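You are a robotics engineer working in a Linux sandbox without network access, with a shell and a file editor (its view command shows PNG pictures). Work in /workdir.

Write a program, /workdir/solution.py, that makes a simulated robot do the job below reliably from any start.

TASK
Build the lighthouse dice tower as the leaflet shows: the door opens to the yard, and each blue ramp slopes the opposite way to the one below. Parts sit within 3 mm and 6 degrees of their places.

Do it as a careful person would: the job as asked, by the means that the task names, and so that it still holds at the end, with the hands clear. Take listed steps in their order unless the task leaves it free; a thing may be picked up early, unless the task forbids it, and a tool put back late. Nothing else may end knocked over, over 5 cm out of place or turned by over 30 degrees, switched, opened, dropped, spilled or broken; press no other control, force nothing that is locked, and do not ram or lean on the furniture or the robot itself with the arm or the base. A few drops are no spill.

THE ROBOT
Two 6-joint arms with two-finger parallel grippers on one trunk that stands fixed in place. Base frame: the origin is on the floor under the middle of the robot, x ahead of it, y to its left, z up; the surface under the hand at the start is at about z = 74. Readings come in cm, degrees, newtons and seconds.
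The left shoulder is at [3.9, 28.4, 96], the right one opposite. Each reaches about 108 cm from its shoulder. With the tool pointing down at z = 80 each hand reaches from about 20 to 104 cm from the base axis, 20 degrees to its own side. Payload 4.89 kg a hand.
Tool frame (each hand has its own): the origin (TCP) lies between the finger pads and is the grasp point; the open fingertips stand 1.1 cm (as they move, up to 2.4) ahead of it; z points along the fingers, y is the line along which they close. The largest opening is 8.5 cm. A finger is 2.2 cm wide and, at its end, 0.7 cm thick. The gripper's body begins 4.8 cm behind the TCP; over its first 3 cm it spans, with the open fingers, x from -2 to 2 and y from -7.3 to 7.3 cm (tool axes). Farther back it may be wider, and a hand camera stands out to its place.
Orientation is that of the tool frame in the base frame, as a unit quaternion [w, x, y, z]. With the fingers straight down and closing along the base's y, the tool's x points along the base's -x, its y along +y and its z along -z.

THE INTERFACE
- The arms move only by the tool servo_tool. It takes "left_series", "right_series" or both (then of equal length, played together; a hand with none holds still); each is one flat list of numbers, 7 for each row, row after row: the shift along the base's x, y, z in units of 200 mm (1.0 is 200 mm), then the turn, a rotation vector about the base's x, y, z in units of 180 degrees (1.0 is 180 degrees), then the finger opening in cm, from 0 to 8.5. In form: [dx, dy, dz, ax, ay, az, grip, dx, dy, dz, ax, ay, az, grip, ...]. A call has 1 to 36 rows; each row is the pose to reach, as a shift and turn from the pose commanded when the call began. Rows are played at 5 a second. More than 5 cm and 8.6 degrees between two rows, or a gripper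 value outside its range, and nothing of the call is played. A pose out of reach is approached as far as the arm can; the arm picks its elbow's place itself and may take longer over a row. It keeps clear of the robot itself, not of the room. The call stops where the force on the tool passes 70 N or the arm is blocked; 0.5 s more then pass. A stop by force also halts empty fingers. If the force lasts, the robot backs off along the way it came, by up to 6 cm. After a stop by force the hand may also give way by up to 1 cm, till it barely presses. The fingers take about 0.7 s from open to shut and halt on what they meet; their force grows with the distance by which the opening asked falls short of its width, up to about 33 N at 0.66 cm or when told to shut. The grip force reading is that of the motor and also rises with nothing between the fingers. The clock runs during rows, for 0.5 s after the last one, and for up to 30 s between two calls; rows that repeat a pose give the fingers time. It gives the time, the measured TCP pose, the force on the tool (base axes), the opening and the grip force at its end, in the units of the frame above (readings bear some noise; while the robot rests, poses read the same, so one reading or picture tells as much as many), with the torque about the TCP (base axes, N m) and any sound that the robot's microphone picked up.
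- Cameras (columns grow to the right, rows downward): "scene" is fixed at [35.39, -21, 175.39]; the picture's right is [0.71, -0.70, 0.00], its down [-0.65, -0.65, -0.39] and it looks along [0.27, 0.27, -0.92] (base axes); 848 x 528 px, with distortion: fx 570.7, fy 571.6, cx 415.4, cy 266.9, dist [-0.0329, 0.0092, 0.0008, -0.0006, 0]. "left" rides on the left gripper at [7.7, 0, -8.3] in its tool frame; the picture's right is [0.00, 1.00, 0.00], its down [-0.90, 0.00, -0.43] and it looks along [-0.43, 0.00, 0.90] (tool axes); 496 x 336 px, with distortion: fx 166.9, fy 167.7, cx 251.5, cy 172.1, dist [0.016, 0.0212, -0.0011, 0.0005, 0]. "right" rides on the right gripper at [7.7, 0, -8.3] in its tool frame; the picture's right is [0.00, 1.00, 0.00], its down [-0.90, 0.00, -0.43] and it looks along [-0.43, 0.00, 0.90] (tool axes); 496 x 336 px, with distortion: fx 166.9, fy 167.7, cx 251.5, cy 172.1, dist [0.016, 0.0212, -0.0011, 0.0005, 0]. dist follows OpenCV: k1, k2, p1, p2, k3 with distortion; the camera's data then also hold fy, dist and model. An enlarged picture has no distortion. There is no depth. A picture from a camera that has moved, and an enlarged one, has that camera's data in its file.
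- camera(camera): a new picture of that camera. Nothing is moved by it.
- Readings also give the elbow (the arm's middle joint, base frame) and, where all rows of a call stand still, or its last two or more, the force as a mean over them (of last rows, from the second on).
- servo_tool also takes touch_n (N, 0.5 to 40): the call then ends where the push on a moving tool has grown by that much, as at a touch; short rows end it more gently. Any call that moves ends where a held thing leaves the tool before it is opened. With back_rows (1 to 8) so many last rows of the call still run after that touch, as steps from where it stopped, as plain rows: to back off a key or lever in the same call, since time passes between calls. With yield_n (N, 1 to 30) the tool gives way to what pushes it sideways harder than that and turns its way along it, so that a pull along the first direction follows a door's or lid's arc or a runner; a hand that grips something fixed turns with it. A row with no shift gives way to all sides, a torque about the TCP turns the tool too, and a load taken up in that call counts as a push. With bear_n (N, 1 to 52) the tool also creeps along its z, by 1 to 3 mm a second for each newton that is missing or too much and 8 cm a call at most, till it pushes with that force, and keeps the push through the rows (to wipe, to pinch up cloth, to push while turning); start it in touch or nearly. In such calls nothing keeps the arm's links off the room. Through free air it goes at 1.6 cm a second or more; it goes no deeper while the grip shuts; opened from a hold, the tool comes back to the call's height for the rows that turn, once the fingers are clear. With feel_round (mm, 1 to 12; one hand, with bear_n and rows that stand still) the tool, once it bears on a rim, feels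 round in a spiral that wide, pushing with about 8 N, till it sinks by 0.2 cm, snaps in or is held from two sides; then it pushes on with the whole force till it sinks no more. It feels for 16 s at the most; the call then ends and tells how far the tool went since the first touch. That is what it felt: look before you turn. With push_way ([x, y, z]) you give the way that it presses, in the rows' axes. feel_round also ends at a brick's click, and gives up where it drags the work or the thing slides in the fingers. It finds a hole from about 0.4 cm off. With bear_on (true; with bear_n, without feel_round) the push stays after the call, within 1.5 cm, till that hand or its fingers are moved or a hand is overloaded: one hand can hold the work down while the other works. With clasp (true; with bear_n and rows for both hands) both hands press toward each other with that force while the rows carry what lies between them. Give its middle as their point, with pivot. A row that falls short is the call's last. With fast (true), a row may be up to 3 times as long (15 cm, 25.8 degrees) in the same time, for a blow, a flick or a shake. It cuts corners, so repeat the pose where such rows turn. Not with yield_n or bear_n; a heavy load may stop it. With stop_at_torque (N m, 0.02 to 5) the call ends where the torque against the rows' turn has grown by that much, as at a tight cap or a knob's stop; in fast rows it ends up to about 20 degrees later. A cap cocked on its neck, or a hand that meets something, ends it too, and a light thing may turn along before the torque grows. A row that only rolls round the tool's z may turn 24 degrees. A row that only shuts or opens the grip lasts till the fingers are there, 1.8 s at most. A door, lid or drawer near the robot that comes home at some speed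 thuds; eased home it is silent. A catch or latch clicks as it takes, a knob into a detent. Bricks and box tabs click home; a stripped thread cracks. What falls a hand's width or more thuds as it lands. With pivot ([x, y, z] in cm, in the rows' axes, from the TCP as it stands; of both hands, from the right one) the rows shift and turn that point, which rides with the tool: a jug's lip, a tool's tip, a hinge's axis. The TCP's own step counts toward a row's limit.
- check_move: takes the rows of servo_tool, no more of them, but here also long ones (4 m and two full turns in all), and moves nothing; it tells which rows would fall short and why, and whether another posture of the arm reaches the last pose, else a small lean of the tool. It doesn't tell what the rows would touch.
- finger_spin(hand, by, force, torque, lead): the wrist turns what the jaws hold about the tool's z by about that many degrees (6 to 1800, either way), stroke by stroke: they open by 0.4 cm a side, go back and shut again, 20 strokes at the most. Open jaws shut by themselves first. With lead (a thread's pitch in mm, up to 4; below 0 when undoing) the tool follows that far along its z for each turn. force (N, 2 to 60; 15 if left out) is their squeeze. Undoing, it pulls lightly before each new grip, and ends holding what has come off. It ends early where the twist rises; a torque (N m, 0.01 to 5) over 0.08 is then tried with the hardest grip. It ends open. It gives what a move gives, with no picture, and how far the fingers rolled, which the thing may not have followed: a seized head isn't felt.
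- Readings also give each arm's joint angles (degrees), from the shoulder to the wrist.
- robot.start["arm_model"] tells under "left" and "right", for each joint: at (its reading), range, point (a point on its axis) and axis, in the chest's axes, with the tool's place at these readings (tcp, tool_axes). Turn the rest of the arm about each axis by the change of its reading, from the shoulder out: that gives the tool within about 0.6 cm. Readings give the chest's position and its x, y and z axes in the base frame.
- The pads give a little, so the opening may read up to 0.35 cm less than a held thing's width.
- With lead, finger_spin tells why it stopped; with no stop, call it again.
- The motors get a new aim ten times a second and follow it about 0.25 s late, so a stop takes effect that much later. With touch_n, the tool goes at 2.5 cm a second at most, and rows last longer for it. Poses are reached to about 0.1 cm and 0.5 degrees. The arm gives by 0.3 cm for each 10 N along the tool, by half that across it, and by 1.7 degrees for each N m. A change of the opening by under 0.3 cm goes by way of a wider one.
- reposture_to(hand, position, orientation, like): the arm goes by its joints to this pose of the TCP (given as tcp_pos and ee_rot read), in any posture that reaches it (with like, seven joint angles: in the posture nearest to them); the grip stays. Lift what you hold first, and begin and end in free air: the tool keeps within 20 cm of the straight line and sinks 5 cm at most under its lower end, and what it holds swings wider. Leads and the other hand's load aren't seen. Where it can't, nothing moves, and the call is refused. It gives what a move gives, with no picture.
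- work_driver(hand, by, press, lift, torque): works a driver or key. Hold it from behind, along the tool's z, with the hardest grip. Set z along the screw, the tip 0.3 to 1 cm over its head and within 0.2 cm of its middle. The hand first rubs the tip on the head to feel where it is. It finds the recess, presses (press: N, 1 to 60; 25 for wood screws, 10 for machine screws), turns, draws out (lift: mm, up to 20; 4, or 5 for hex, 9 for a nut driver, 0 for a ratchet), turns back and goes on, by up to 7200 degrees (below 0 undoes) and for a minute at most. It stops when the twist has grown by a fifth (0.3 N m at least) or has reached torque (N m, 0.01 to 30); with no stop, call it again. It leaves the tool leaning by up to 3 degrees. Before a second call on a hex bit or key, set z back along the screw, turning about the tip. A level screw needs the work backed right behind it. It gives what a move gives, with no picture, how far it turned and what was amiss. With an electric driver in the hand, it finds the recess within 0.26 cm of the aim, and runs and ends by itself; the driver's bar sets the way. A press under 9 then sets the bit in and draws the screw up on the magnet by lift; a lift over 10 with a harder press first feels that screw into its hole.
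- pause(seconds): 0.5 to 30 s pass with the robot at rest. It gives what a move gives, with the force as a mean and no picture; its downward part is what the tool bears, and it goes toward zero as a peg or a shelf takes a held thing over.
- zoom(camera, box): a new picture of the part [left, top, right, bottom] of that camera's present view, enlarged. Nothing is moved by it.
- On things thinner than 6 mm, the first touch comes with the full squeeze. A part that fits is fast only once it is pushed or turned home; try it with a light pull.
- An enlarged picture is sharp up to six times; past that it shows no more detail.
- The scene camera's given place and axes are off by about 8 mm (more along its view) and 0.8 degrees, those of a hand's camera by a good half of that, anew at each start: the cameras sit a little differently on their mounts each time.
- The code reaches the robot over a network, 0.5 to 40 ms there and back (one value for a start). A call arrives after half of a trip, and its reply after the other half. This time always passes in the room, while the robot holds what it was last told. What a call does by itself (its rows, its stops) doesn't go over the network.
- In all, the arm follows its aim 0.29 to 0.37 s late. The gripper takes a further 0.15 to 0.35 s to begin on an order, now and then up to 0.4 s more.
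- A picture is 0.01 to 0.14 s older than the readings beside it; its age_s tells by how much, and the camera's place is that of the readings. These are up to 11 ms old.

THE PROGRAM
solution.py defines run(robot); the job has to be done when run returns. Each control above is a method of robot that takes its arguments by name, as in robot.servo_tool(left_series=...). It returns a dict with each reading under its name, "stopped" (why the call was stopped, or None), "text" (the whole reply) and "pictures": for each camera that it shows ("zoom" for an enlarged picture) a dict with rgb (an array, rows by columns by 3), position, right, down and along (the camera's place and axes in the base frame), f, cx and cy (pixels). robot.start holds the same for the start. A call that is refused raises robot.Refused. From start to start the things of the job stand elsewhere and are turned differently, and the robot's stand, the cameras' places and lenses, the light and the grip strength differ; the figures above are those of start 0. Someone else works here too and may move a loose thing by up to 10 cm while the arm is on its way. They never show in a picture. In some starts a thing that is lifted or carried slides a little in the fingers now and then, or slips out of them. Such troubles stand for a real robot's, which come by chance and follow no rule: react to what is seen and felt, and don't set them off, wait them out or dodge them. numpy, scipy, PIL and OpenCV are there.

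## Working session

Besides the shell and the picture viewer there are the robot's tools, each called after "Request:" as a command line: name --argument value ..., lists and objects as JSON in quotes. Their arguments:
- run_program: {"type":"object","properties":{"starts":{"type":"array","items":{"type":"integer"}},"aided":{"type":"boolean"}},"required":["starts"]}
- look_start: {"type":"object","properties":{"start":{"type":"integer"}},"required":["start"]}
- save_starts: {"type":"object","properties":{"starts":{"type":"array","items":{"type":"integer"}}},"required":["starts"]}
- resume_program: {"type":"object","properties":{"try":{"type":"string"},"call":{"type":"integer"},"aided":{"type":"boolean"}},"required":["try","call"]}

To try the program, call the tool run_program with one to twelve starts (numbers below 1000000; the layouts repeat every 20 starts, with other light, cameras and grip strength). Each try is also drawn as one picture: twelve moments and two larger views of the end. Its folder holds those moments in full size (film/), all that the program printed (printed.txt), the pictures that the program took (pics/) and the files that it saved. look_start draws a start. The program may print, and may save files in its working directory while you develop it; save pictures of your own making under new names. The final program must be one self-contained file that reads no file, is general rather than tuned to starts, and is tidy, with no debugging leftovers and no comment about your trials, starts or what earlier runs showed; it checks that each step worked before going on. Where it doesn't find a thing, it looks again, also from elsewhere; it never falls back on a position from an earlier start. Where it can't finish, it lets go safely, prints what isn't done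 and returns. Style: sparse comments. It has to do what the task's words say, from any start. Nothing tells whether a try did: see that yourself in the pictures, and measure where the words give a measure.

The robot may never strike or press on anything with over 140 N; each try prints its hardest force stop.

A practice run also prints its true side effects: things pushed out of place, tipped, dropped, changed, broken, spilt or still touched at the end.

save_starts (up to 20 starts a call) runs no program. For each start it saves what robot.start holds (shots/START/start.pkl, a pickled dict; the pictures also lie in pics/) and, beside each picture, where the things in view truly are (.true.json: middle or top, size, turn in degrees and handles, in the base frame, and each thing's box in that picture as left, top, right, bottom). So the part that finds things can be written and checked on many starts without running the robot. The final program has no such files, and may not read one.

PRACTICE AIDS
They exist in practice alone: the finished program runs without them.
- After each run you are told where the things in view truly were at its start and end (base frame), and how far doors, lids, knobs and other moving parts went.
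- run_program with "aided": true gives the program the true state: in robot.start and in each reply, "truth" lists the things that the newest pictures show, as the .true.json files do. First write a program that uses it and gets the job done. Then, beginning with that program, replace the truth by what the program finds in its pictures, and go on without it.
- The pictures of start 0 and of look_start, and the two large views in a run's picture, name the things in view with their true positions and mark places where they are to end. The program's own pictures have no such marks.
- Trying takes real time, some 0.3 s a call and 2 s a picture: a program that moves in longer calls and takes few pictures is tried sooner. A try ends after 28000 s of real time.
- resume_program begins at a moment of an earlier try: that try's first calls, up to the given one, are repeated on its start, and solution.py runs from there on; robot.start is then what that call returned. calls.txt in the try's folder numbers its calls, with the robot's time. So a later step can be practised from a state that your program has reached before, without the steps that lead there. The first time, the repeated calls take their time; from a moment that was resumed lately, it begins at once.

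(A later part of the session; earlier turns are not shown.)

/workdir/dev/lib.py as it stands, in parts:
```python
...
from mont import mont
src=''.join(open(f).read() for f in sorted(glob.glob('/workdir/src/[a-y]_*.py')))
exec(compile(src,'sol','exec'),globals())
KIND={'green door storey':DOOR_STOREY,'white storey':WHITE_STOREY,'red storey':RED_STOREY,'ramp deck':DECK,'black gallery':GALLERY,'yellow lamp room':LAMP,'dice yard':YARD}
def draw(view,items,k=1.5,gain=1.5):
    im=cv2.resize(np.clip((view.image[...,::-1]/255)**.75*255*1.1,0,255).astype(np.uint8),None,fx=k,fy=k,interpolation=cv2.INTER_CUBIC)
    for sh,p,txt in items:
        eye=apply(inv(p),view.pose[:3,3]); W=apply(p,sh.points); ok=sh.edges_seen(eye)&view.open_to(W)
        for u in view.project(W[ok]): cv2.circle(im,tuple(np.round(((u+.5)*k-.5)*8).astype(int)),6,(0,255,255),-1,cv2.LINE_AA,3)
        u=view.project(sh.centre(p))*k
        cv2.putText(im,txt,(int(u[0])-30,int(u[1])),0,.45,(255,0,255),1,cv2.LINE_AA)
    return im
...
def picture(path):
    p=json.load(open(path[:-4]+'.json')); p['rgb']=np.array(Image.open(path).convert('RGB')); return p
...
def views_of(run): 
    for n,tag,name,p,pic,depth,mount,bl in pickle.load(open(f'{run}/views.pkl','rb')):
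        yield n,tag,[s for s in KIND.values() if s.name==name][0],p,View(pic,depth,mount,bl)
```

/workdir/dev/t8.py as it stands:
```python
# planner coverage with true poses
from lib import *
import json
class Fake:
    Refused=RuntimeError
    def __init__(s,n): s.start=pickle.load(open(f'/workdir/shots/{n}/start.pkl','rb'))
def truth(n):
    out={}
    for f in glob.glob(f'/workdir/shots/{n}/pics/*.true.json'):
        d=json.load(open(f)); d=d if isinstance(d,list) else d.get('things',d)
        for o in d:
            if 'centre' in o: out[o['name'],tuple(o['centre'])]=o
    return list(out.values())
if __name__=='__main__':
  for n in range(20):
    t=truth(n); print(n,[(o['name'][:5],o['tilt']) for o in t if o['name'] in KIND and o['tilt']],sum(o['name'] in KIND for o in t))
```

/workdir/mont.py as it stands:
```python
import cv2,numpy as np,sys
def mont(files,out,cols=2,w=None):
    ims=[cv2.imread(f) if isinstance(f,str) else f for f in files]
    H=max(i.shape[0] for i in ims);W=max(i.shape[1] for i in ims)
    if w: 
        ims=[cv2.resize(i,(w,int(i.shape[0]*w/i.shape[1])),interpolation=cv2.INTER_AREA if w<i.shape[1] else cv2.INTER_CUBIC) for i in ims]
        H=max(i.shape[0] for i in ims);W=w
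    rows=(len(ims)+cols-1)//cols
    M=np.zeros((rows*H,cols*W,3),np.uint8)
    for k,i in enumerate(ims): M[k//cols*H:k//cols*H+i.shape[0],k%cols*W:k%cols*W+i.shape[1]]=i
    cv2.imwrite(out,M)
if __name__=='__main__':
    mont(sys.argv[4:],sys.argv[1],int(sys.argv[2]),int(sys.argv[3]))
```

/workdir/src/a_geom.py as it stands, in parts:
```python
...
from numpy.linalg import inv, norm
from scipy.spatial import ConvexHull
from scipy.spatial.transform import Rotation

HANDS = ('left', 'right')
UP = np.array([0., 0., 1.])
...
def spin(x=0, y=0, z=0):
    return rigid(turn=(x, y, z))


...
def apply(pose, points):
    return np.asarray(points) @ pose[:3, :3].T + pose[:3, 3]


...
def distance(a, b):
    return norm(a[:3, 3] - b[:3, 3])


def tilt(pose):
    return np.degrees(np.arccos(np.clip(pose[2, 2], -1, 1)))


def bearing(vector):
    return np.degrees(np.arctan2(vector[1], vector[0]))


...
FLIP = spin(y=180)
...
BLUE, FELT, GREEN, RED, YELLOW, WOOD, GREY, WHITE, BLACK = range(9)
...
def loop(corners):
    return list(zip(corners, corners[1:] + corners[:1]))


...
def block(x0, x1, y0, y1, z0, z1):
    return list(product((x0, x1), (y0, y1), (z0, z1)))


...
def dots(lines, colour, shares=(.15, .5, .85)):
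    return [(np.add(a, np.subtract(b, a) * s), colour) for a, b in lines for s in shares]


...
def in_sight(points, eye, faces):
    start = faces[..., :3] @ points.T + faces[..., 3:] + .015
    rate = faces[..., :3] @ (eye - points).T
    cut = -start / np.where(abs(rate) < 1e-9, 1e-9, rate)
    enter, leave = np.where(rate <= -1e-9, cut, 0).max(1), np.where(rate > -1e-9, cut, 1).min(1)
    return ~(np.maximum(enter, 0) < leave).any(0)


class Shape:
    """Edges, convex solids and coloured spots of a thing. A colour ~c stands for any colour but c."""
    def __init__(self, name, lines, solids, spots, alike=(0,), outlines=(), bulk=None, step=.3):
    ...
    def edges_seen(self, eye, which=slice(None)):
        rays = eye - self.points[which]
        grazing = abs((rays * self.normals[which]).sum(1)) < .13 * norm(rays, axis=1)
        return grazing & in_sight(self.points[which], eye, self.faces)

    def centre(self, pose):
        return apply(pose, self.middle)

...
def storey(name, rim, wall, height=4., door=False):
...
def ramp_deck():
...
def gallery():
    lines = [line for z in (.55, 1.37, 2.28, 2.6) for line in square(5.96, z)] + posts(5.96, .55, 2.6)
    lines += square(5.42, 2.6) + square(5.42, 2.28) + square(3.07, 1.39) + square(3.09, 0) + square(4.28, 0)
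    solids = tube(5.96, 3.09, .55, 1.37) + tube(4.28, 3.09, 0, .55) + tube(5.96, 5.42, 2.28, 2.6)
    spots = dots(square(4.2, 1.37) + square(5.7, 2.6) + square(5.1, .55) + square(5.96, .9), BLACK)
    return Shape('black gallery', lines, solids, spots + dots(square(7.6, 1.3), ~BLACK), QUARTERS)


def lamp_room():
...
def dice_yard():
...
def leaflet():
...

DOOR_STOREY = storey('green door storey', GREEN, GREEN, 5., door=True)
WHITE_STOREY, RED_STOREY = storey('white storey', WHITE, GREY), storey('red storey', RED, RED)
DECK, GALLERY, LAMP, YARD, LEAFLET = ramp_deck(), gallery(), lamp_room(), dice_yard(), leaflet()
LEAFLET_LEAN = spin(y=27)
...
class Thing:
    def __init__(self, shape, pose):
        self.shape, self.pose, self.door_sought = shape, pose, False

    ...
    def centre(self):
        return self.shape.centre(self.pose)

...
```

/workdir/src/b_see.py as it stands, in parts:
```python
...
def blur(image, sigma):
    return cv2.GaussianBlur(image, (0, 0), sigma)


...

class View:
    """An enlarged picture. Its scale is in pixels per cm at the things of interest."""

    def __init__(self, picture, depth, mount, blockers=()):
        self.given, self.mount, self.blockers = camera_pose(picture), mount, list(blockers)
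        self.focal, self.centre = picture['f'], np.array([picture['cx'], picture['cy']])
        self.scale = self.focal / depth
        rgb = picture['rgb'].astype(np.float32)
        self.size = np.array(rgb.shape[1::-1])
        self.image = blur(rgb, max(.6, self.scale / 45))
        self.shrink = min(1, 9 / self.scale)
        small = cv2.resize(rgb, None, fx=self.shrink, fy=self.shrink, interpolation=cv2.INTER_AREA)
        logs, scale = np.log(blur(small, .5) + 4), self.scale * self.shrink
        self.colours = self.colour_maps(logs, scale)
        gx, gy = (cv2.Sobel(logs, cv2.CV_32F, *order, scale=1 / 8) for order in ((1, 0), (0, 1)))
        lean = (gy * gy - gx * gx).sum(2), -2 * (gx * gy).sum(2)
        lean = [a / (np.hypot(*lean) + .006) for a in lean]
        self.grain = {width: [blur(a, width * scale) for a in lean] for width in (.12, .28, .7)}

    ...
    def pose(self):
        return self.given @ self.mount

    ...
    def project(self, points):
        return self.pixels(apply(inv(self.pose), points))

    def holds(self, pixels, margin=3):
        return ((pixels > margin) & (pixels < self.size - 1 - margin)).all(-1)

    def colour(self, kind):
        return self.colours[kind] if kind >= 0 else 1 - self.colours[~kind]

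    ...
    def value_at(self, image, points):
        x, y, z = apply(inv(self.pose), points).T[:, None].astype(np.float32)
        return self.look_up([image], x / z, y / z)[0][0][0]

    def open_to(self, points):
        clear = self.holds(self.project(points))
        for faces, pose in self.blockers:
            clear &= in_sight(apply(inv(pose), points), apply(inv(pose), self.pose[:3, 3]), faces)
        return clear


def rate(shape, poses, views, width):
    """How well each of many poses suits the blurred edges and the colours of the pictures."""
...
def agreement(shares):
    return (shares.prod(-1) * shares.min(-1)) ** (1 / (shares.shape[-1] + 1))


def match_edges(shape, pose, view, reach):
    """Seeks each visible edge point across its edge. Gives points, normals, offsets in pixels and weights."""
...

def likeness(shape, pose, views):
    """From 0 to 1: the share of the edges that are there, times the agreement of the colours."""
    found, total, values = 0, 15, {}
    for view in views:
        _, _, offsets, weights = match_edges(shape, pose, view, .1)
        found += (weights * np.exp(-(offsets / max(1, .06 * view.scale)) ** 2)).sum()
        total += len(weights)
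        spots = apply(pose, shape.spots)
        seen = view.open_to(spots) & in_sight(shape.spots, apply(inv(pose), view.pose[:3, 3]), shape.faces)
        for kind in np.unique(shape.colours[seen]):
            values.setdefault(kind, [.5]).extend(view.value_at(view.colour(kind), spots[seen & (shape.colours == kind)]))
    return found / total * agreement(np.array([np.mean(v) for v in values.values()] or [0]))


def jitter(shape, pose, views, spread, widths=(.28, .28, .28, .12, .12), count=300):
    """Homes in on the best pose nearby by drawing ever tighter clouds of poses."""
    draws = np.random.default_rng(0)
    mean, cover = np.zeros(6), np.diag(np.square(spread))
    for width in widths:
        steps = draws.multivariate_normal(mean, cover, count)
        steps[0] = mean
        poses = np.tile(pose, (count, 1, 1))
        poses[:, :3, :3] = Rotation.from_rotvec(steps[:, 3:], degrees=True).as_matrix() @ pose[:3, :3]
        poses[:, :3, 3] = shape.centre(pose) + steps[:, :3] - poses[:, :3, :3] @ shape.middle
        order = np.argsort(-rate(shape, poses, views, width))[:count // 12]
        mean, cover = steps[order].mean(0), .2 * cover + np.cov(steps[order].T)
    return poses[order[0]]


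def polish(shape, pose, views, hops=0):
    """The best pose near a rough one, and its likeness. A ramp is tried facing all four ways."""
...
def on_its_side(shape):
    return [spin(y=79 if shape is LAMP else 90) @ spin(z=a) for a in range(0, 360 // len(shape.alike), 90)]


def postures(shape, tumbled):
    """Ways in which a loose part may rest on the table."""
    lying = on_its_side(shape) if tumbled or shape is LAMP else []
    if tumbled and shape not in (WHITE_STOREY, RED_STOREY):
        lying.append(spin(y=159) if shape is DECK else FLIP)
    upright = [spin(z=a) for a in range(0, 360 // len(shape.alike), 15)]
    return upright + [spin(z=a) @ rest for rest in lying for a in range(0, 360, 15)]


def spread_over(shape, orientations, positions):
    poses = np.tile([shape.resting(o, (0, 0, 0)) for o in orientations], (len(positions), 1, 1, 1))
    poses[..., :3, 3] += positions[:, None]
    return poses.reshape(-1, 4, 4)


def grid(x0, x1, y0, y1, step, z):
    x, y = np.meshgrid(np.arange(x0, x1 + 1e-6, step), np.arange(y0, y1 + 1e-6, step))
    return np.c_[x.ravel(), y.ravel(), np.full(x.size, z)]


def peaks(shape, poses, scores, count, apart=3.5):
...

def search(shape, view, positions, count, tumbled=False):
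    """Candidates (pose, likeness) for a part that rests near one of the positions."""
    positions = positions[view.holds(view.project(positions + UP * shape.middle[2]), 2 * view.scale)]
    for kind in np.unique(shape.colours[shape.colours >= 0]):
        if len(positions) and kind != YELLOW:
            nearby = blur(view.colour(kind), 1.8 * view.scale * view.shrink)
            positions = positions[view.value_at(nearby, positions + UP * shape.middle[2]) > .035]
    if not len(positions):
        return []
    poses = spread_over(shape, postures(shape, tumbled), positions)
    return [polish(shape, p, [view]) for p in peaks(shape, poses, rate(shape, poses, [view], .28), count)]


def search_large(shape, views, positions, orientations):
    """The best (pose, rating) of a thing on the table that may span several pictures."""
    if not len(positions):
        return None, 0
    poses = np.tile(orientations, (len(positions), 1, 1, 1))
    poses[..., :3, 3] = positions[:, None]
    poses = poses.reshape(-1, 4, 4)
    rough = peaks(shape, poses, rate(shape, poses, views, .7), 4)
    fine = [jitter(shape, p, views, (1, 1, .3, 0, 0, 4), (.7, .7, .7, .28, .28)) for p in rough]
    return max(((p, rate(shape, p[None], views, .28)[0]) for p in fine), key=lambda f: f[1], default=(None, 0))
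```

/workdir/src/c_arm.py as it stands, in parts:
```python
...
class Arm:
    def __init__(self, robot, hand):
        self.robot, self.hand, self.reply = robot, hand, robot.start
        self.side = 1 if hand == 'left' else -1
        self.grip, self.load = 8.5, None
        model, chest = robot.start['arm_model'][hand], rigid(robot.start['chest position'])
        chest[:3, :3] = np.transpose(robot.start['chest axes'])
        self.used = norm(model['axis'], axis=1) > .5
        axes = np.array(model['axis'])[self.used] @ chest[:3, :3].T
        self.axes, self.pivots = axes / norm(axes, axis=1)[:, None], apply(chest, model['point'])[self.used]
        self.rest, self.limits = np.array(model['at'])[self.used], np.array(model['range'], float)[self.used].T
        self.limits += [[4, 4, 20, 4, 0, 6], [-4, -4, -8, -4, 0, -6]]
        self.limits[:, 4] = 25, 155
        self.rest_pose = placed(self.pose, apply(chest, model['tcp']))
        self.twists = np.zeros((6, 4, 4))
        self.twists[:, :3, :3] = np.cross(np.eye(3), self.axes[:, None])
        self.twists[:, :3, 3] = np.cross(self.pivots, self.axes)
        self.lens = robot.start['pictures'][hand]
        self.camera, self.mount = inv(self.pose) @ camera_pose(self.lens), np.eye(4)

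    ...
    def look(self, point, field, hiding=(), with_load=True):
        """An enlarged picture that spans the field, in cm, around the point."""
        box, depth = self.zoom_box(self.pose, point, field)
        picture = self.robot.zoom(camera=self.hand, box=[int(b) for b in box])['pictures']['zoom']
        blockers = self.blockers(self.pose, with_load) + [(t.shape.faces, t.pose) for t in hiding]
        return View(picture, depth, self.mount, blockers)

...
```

```bash
cd /workdir; cat > dev/ed.py <<'E'
g,b,c,d,z=('/workdir/src/'+n for n in ('a_geom.py','b_see.py','c_arm.py','d_task.py','z_debug.py'))
def sub(f,a,b):
    s=open(f).read(); assert s.count(a)==1,(f,a,s.count(a)); open(f,'w').write(s.replace(a,b))
def between(f,a,b,new):
    s=open(f).read(); i=s.index(a); j=s.index(b,i) if b else len(s); open(f,'w').write(s[:i]+new+s[j:])
E
cd dev; python3 - <<'E'
from ed import *
between(b,'def likeness','def jitter','''def likeness(shape, pose, views):
    """From 0 to 1: the share of the edges that are there, lessened where the colours do not agree."""
    found, total, values = 0, 15, {}
    for view in views:
        points, _, offsets, weights = match_edges(shape, pose, view, .1)
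        pixels = view.project(apply(pose, points)) / view.scale
        shares = 1 / np.exp(-(cdist(pixels, pixels) / .12) ** 2).sum(1)
        found += (shares * weights * np.exp(-(offsets / max(1, .06 * view.scale)) ** 2)).sum()
        total += shares.sum()
        eye = apply(inv(pose), view.pose[:3, 3])
        if shape is not YARD:
            total += (shape.edges_seen(eye) & ~view.holds(view.project(apply(pose, shape.points)))).sum()
        spots = apply(pose, shape.spots)
        seen = view.open_to(spots) & in_sight(shape.spots, eye, shape.faces)
        for kind in np.unique(shape.colours[seen]):
            own = spots[seen & (shape.colours == kind)]
            values.setdefault(kind, [.5]).extend(view.value_at(view.colour(kind), own))
    colours = agreement(np.array([np.mean(v) for v in values.values()] or [0]))
    return found / total * colours ** views[0].strictness


''')
sub(g,"from scipy.spatial import ConvexHull\n","from scipy.spatial import ConvexHull\nfrom scipy.spatial.distance import cdist\n")
sub(b,'''    def __init__(self, picture, depth, mount, blockers=()):
''','''    def __init__(self, picture, depth, mount, blockers=(), gains=1., strictness=1.):
''')
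sub(b,'''    """An enlarged picture. Its scale is in pixels per cm at the things of interest."""''','''    """An enlarged picture. Its scale is in pixels per cm; its strictness tells how much colours count in it."""''')
sub(b,"""        self.scale = self.focal / depth
        rgb = picture['rgb'].astype(np.float32)
""","""        self.scale, self.strictness = self.focal / depth, strictness
        rgb = (picture['rgb'] * gains).astype(np.float32)
""")
sub(b,'''class View:''','''def white_balance(rgb):
    """Gains that give the wooden table its usual tint."""
    logs = np.log(blur(rgb.astype(np.float32), 2) + 4).reshape(-1, 3)
    a, b = logs[:, 0] - logs[:, 1], logs[:, 2] - logs[:, 1]
    wood = (a > .02) & (a < .35) & (b < -.08) & (abs(b + 1.7 * a) < .2) & (logs[:, 1] > np.median(logs[:, 1]))
    if wood.mean() < .05:
        return np.ones(3)
    return np.exp(np.clip((.16 - np.median(a[wood]), 0, -.3 - np.median(b[wood])), -.12, .12))


class View:''')
E
cat > t10.py <<'E'
from lib import *
import collections
res=collections.defaultdict(list)
for run in sorted(glob.glob('../runs/01[12]_start*')):
    print(run[-8:],[np.log(white_balance(picture(f'{run}/pics/000_{h}.png')['rgb'])).round(2)[[0,2]] for h in HANDS])
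    for n,tag,sh,p,v in views_of(run):
        if run.endswith('104') and n>200: continue
        v.strictness=0; e=likeness(sh,p,[v]); v.strictness=1; l=likeness(sh,p,[v])
        if l<.15:
            v.strictness=.3; q,s=polish(sh,p,[v],14); res['absent'].append((round(s,2),sh.name[:5],round(distance(p,q),1),run[-3:],n))
        else: res[tag,sh.name].append((e,l/e))
for k,r in sorted(res.items(),key=str):
    if k=='absent': print(r)
    else: r=np.array(r); print(k,len(r),'edge',np.percentile(r[:,0],[0,10,50]).round(2),'colour',np.percentile(r[:,1],[0,10,50]).round(2))
E
export OMP_NUM_THREADS=1 OPENBLAS_NUM_THREADS=1; python3 t10.py
```

```text
start101 [array([-0.  ,  0.05]), array([-0.03,  0.04])]
start102 [array([-0.02,  0.04]), array([-0.02,  0.  ])]
start100 [array([-0.01,  0.01]), array([ 0.02, -0.05])]
start101 [array([-0.  ,  0.05]), array([-0.03,  0.04])]
start103 [array([ 0.03, -0.01]), array([ 0.03, -0.03])]
start104 [array([0.02, 0.02]), array([ 0.05, -0.02])]
start105 [array([-0.01,  0.07]), array([ 0.02, -0.01])]
start106 [array([ 0.07, -0.06]), array([ 0.05, -0.04])]
[(np.float64(0.27), 'white', np.float64(0.8), '100', 121), (np.float64(0.39), 'black', np.float64(1.9), '100', 277), (np.float64(0.29), 'white', np.float64(0.7), '105', 113), (np.float64(0.31), 'white', np.float64(2.0), '105', 248), (np.float64(0.33), 'white', np.float64(1.9), '105', 266), (np.float64(0.45), 'black', np.float64(4.4), '105', 305), (np.float64(0.29), 'black', np.float64(5.6), '105', 323)]
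('confirm', 'black gallery') 5 edge [0.78 0.79 0.83] colour [0.84 0.85 0.88]
('confirm', 'green door storey') 6 edge [0.68 0.72 0.78] colour [0.8 0.8 0.8]
('confirm', 'lamp room') 5 edge [0.83 0.83 0.84] colour [0.76 0.76 0.79]
('confirm', 'ramp deck') 24 edge [0.75 0.78 0.83] colour [0.76 0.88 0.95]
('confirm', 'red storey') 7 edge [0.72 0.75 0.79] colour [0.83 0.84 0.85]
('confirm', 'white storey') 13 edge [0.75 0.78 0.82] colour [0.72 0.73 0.79]
('door', 'green door storey') 19 edge [0.83 0.86 0.88] colour [0.91 0.91 0.92]
('hand', 'black gallery') 18 edge [0.51 0.71 0.84] colour [0.7  0.76 0.82]
('hand', 'green door storey') 55 edge [0.56 0.76 0.79] colour [0.7  0.75 0.89]
('hand', 'lamp room') 16 edge [0.73 0.79 0.85] colour [0.62 0.65 0.73]
('hand', 'ramp deck') 61 edge [0.69 0.77 0.8 ] colour [0.7  0.74 0.86]
('hand', 'red storey') 21 edge [0.76 0.8  0.82] colour [0.8  0.82 0.86]
('hand', 'white storey') 45 edge [0.77 0.79 0.83] colour [0.51 0.6  0.71]
('inspect', 'black gallery') 9 edge [0.5  0.53 0.77] colour [0.76 0.76 0.81]
('inspect', 'green door storey') 31 edge [0.69 0.77 0.79] colour [0.8  0.8  0.91]
('inspect', 'lamp room') 6 edge [0.73 0.79 0.85] colour [0.66 0.67 0.75]
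('inspect', 'ramp deck') 20 edge [0.79 0.8  0.83] colour [0.82 0.86 0.95]
('inspect', 'red storey') 7 edge [0.8  0.8  0.81] colour [0.84 0.84 0.88]
('inspect', 'white storey') 15 edge [0.82 0.83 0.85] colour [0.73 0.77 0.88]
('tower', 'black gallery') 5 edge [0.77 0.77 0.78] colour [0.69 0.7  0.76]
('tower', 'dice yard') 12 edge [0.72 0.77 0.8 ] colour [0.74 0.79 0.9 ]
('tower', 'green door storey') 7 edge [0.78 0.78 0.81] colour [0.96 0.96 0.96]
('tower', 'ramp deck') 20 edge [0.69 0.71 0.78] colour [0.65 0.76 0.91]
('tower', 'red storey') 6 edge [0.76 0.76 0.79] colour [0.61 0.65 0.75]
('tower', 'white storey') 12 edge [0.82 0.83 0.86] colour [0.72 0.73 0.8 ]
```

```bash
cd /workdir/dev; python3 - <<'E'
from ed import *
sub(b,"colours ** views[0].strictness","np.sqrt(colours)")
sub(b,", gains=1., strictness=1.):",", gains=1.):")
sub(b,"self.scale, self.strictness = self.focal / depth, strictness","self.scale = self.focal / depth")
sub(b,'''"""An enlarged picture. Its scale is in pixels per cm; its strictness tells how much colours count in it."""''','''"""An enlarged picture. Its scale is in pixels per cm at the things of interest."""''')
sub(c,"return View(picture, depth, self.mount, blockers)","return View(picture, depth, self.mount, blockers, self.gains)")
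sub(c,"        self.camera, self.mount = inv(","        self.gains = white_balance(self.lens['rgb'])\n        self.camera, self.mount = inv(")
E
cat > t11.py <<'E'
from lib import *
from t8 import truth
tumbled=int(sys.argv[1])
for run in sys.argv[2:]:
    n=int(run.split('start')[1]); tr=truth(n%20); t0=time.time()
    gains=[white_balance(picture(f'{run}/pics/000_{h}.png')['rgb']) for h in HANDS]
    fs=sorted(glob.glob(run+'/pics/*zoom.png'))[:6]; res={}
    for k,f in enumerate(fs):
        v=View(picture(f),45,np.eye(4),(),gains[k//3])
        for sh in (DOOR_STOREY,WHITE_STOREY,RED_STOREY,DECK,GALLERY,LAMP):
            for p,l in search(sh,v,grid(24,108,-56,56,.6,74.45),4,tumbled):
                c=sh.centre(p); near=[o for o in tr if o['name'] in KIND and o['name']!='dice yard' and norm(c[:2]-o['centre'][:2])<3]
                m=[o for o in near if KIND[o['name']] is sh]
                if near and not m: res.setdefault('confused',[]).append((round(float(l),2),sh.name[:5],near[0]['name'][:5])); continue
                res.setdefault((sh.name,tuple(m[0]['centre']) if m else None),[]).append((round(float(l),2),c.round().tolist(),round(tilt(p))))
    out=[]
    for o in tr:
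        if o['name'] in KIND and o['name']!='dice yard':
            r=max(res.get((KIND[o['name']].name,tuple(o['centre'])),[(0,0,0)])); out.append(f"{o['name'][:3]} {r[0]}"+(f"(t{r[2]}!)" if abs(r[2]-o['tilt'])>15 else ''))
    print(n,round(time.time()-t0),*out); print('   false',sorted([(*max(r)[:3],k[0][:5]) for k,r in res.items() if k[1] is None])[::-1][:3],max(res.get('confused',[0])))
E
export OMP_NUM_THREADS=1 OPENBLAS_NUM_THREADS=1; (python3 t11.py 1 ../runs/012_start10[013] > /tmp/a.txt &  python3 t11.py 1 ../runs/012_start10[456] > /tmp/b.txt; wait); cat /tmp/a.txt /tmp/b.txt; python3 - <<'E'
from t8 import *
for n in (0,3,5): print([(o['name'],o['centre'],o.get('size')) for o in truth(n) if 'tub' in o['name'] or 'shirt' in o['name'] or 'board' in o['name']])
E
```

```text
100 41 gre 0.76 ram 0.69 whi 0.73 ram 0.54 red 0.79 ram 0.56 whi 0.73 bla 0.54 yel 0.68
   false [(0.4, [87.0, -17.0, 81.0], 98, 'white'), (0.4, [84.0, 14.0, 76.0], 90, 'green'), (0.36, [68.0, 11.0, 74.0], 30, 'ramp ')] (0.36, 'black', 'white')
101 43 gre 0.76 ram 0.75 whi 0.73 ram 0.6 red 0.71 ram 0.75 whi 0.8 bla 0.69 yel 0.59
   false [(0.44, [70.0, 4.0, 76.0], 38, 'lamp '), (0.41, [58.0, 16.0, 74.0], 7, 'ramp '), (0.35, [106.0, -51.0, 78.0], 90, 'white')] (0.42, 'black', 'white')
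103 39 gre 0.73 ram 0.68 whi 0.8 ram 0.62 red 0.8 ram 0.7 whi 0.77 bla 0.7 yel 0.71
   false [(0.46, [61.0, 3.0, 78.0], 64, 'ramp '), (0.41, [81.0, 37.0, 78.0], 93, 'white'), (0.38, [83.0, 6.0, 74.0], 3, 'red s')] (0.42, 'white', 'ramp ')
104 46 gre 0.76 ram 0.62 whi 0.7 ram 0.68 red 0.72 ram 0.69 whi 0.76 bla 0.41(t178!) yel 0.67
   false [(0.46, [60.0, 6.0, 80.0], 1, 'ramp '), (0.43, [57.0, 47.0, 76.0], 64, 'white'), (0.31, [57.0, -10.0, 77.0], 88, 'green')] (0.36, 'black', 'white')
105 40 gre 0.8 ram 0.61 whi 0.71 ram 0.71 red 0.79 ram 0.66 whi 0.81 bla 0.7 yel 0.66
   false [(0.42, [57.0, 18.0, 75.0], 41, 'ramp '), (0.38, [79.0, 15.0, 79.0], 85, 'white'), (0.37, [58.0, -27.0, 80.0], 95, 'black')] (0.4, 'black', 'white')
106 43 gre 0.76 ram 0.65 whi 0.75 ram 0.77 red 0.77 ram 0.74 whi 0.77 bla 0.57(t180!) yel 0.65
   false [(0.49, [61.0, 4.0, 79.0], 4, 'ramp '), (0.47, [90.0, -17.0, 79.0], 89, 'white'), (0.33, [87.0, -20.0, 76.0], 86, 'black')] (0.4, 'black', 'white')
[('yellow t-shirt', [75.6, -43.4, 77.6], None), ('purple parts board', [69.3, -19.0, 74.4], [26.0, 22.0, 0.9]), ('blue wash tub', [74.8, -43.8, 76.2], [22.2, 30.0, 4.5]), ('blue parts board', [69.3, 33.0, 74.4], [26.0, 22.0, 0.9])]
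[('red t-shirt', [74.0, 52.4, 77.6], None), ('blue parts board', [66.8, 27.4, 74.4], [26.0, 22.0, 0.9]), ('white wash tub', [74.8, 52.8, 76.2], [22.2, 30.0, 4.5]), ('purple parts board', [69.4, -23.4, 74.4], [26.0, 22.0, 0.9])]
[('purple parts board', [56.3, -13.8, 74.4], [26.0, 22.0, 0.9]), ('blue parts board', [59.3, 38.0, 74.4], [26.0, 22.0, 0.9]), ('red t-shirt', [64.0, 62.4, 77.6], None), ('white wash tub', [64.8, 62.8, 76.2], [22.2, 30.0, 4.5]), ('yellow t-shirt', [65.6, -38.4, 77.6], None), ('blue wash tub', [64.8, -38.8, 76.2], [22.2, 30.0, 4.5])]
```

```bash
cd /workdir/dev; python3 - <<'E'
from lib import *
ims=[]
for run,ns in (('012_start105',(289,307,326,313)),('012_start100',(247,281))):
    for n,tag,sh,p,v in views_of('../runs/'+run):
        if n in ns:
            v.image=v.image*2.2; im=draw(v,[(sh,p,'')] if n in (326,281) else [],1.6); ims.append(im[40:500,130:680])
mont(ims,'/tmp/m.png',3,530)
E
```

```text
(no output)
```

View /tmp/m.png

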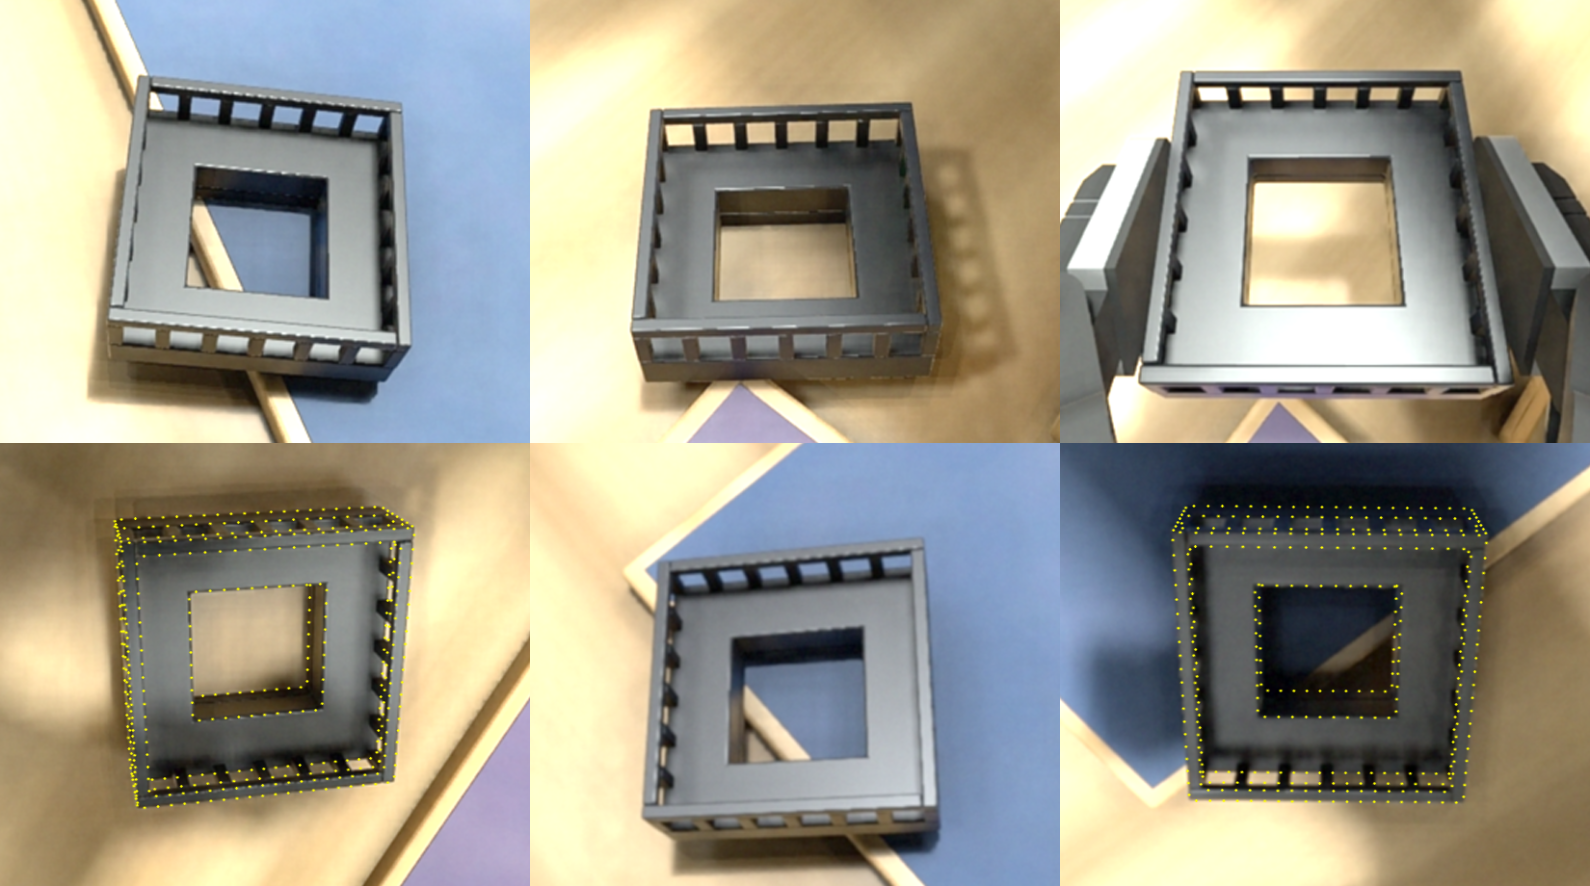

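```bash
cd /workdir/dev; python3 - <<'E'
from ed import *
between(b,'def postures','def spread_over','''def postures(shape, tumbled):
    """The ways in which a loose part may rest on the table, each with its turns about the vertical."""
    lying = on_its_side(shape) if tumbled or shape is LAMP else []
    if tumbled and shape not in (WHITE_STOREY, RED_STOREY):
        lying.append(spin(y=159) if shape is DECK else FLIP)
    upright = [spin(z=a) for a in range(0, 360 // len(shape.alike), 15)]
    return [upright] + [[spin(z=a) @ rest for a in range(0, 360, 15)] for rest in lying]


''')
between(b,'def search(','def search_large','''def search(shape, view, positions, count, tumbled, hops=0):
    """Candidates (pose, likeness) for a part that rests near one of the positions."""
    positions = positions[view.holds(view.project(positions + UP * shape.middle[2]), 2 * view.scale)]
    for kind in np.unique(shape.colours[shape.colours >= 0]):
        if len(positions) and kind != YELLOW:
            nearby = blur(view.colour(kind), 1.8 * view.scale * view.shrink)
            positions = positions[view.value_at(nearby, positions + UP * shape.middle[2]) > .035]
    found = []
    for orientations in postures(shape, tumbled) if len(positions) else []:
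        poses = spread_over(shape, orientations, positions)
        found += [polish(shape, pose, [view], hops)
                  for pose in peaks(shape, poses, rate(shape, poses, [view], .28), count)]
    return [(pose, score * (1 if tilt(pose) < 30 else .9)) for pose, score in found]


''')
sub(g,'''DOOR_STOREY = storey(''','''def tub():
    def outline(x, y, z):
        return loop([(x, -y, z), (x, y, z), (-x, y, z), (-x, -y, z)])

    lines = [(np.add(a, np.subtract(b, a) * .15), np.add(a, np.subtract(b, a) * .85))
             for a, b in outline(15, 11.1, 4.5)]
    shares = np.linspace(.15, .85, 6)
    spots = dots(outline(14.3, 10.4, 4.5) + outline(12, 8, 2), ~WOOD, shares)
    spots += dots(outline(16.5, 9, 4.5)[::2], WOOD, shares)
    return Shape('tub', lines, [block(-15, 15, -11.1, 11.1, 0, 4.5)], spots, step=.6)


DOOR_STOREY = storey(''')
sub(g,"DECK, GALLERY, LAMP, YARD, LEAFLET = ramp_deck(), gallery(), lamp_room(), dice_yard(), leaflet()","DECK, GALLERY, LAMP, YARD, LEAFLET, TUB = ramp_deck(), gallery(), lamp_room(), dice_yard(), leaflet(), tub()")
E
cat > t12.py <<'E'
from lib import *
from t8 import truth
for run,ns in (('012_start105',(289,307)),('012_start100',(247,))):
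    for n,tag,sh,p,v in views_of('../runs/'+run):
        if n in ns:
            t=time.time(); x,y,_=sh.centre(p)
            print(n,round(likeness(sh,p,[v]),2),[(round(float(s),2),round(tilt(q))) for q,s in search(sh,v,grid(x-2,x+2,y-2,y+2,.4,74.45),1,True,8)],round(time.time()-t,1))
for run in sorted(glob.glob('../runs/012_start*')):
    n=int(run.split('start')[1]); tr=truth(n%20)
    gains=[white_balance(picture(f'{run}/pics/000_{h}.png')['rgb']) for h in HANDS]
    fs=sorted(glob.glob(run+'/pics/*zoom.png'))[:6]
    V=[View(picture(f),45,np.eye(4),(),gains[k//3]) for k,f in enumerate(fs)]
    y=[o for o in tr if o['name']=='dice yard'][0]['centre']
    for side,vs in ((1,V[:3]),(-1,V[3:])):
        t=time.time(); P=grid(40,95,25,70,1.5,74)*(1,side,1)
        p,r=search_large(TUB,vs,P,[spin(z=a) for a in range(0,180,10)])
        print(n,'true',y[0]+8,y[1]+side*50.8,'got',p[:3,3].round(1),round(bearing(p[:,0])),round(float(r),2),round(time.time()-t,1))
        if n==100: cv2.imwrite(f'/tmp/t{side}.png',draw(vs[1],[(TUB,p,'')]))
E
export OMP_NUM_THREADS=1 OPENBLAS_NUM_THREADS=1; python3 t12.py; python3 ../mont.py /tmp/m.png 2 744 /tmp/t1.png /tmp/t-1.png
```

```text
289 0.49 [(0.65, 1), (0.44, 123), (0.44, 177)] 1.5
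307 0.58 [(0.79, 5), (0.46, 107), (0.47, 175)] 1.3
247 0.43 [(0.7, 1), (0.47, 133), (0.45, 178)] 1.6
100 true 74.8 57.8 got [74.9 57.5 73.9] 0 0.53 0.5
100 true 74.8 -43.8 got [ 74.  -43.7  74.1] 0 0.55 0.5
101 true 64.8 62.8 got [66.6 62.3 73.3] -1 0.44 0.5
101 true 64.8 -38.8 got [ 64.9 -39.4  73.6] -1 0.63 0.5
103 true 74.8 52.8 got [74.  51.9 75. ] 1 0.48 0.4
103 true 74.8 -48.8 got [ 70.2 -51.9  74.1] 87 0.57 0.5
104 true 69.8 52.8 got [65.1 55.8 73.7] 90 0.54 0.4
104 true 69.8 -48.8 got [ 65.5 -52.7  74.9] 87 0.55 0.4
105 true 64.8 62.8 got [57.9 40.8 72.3] 91 0.43 0.4
105 true 64.8 -38.8 got [ 65.5 -38.7  73.3] -1 0.64 0.4
106 true 69.8 52.8 got [73.9 56.2 74.3] 88 0.52 0.4
106 true 69.8 -48.8 got [ 66.8 -54.1  73.9] 86 0.54 0.4
```

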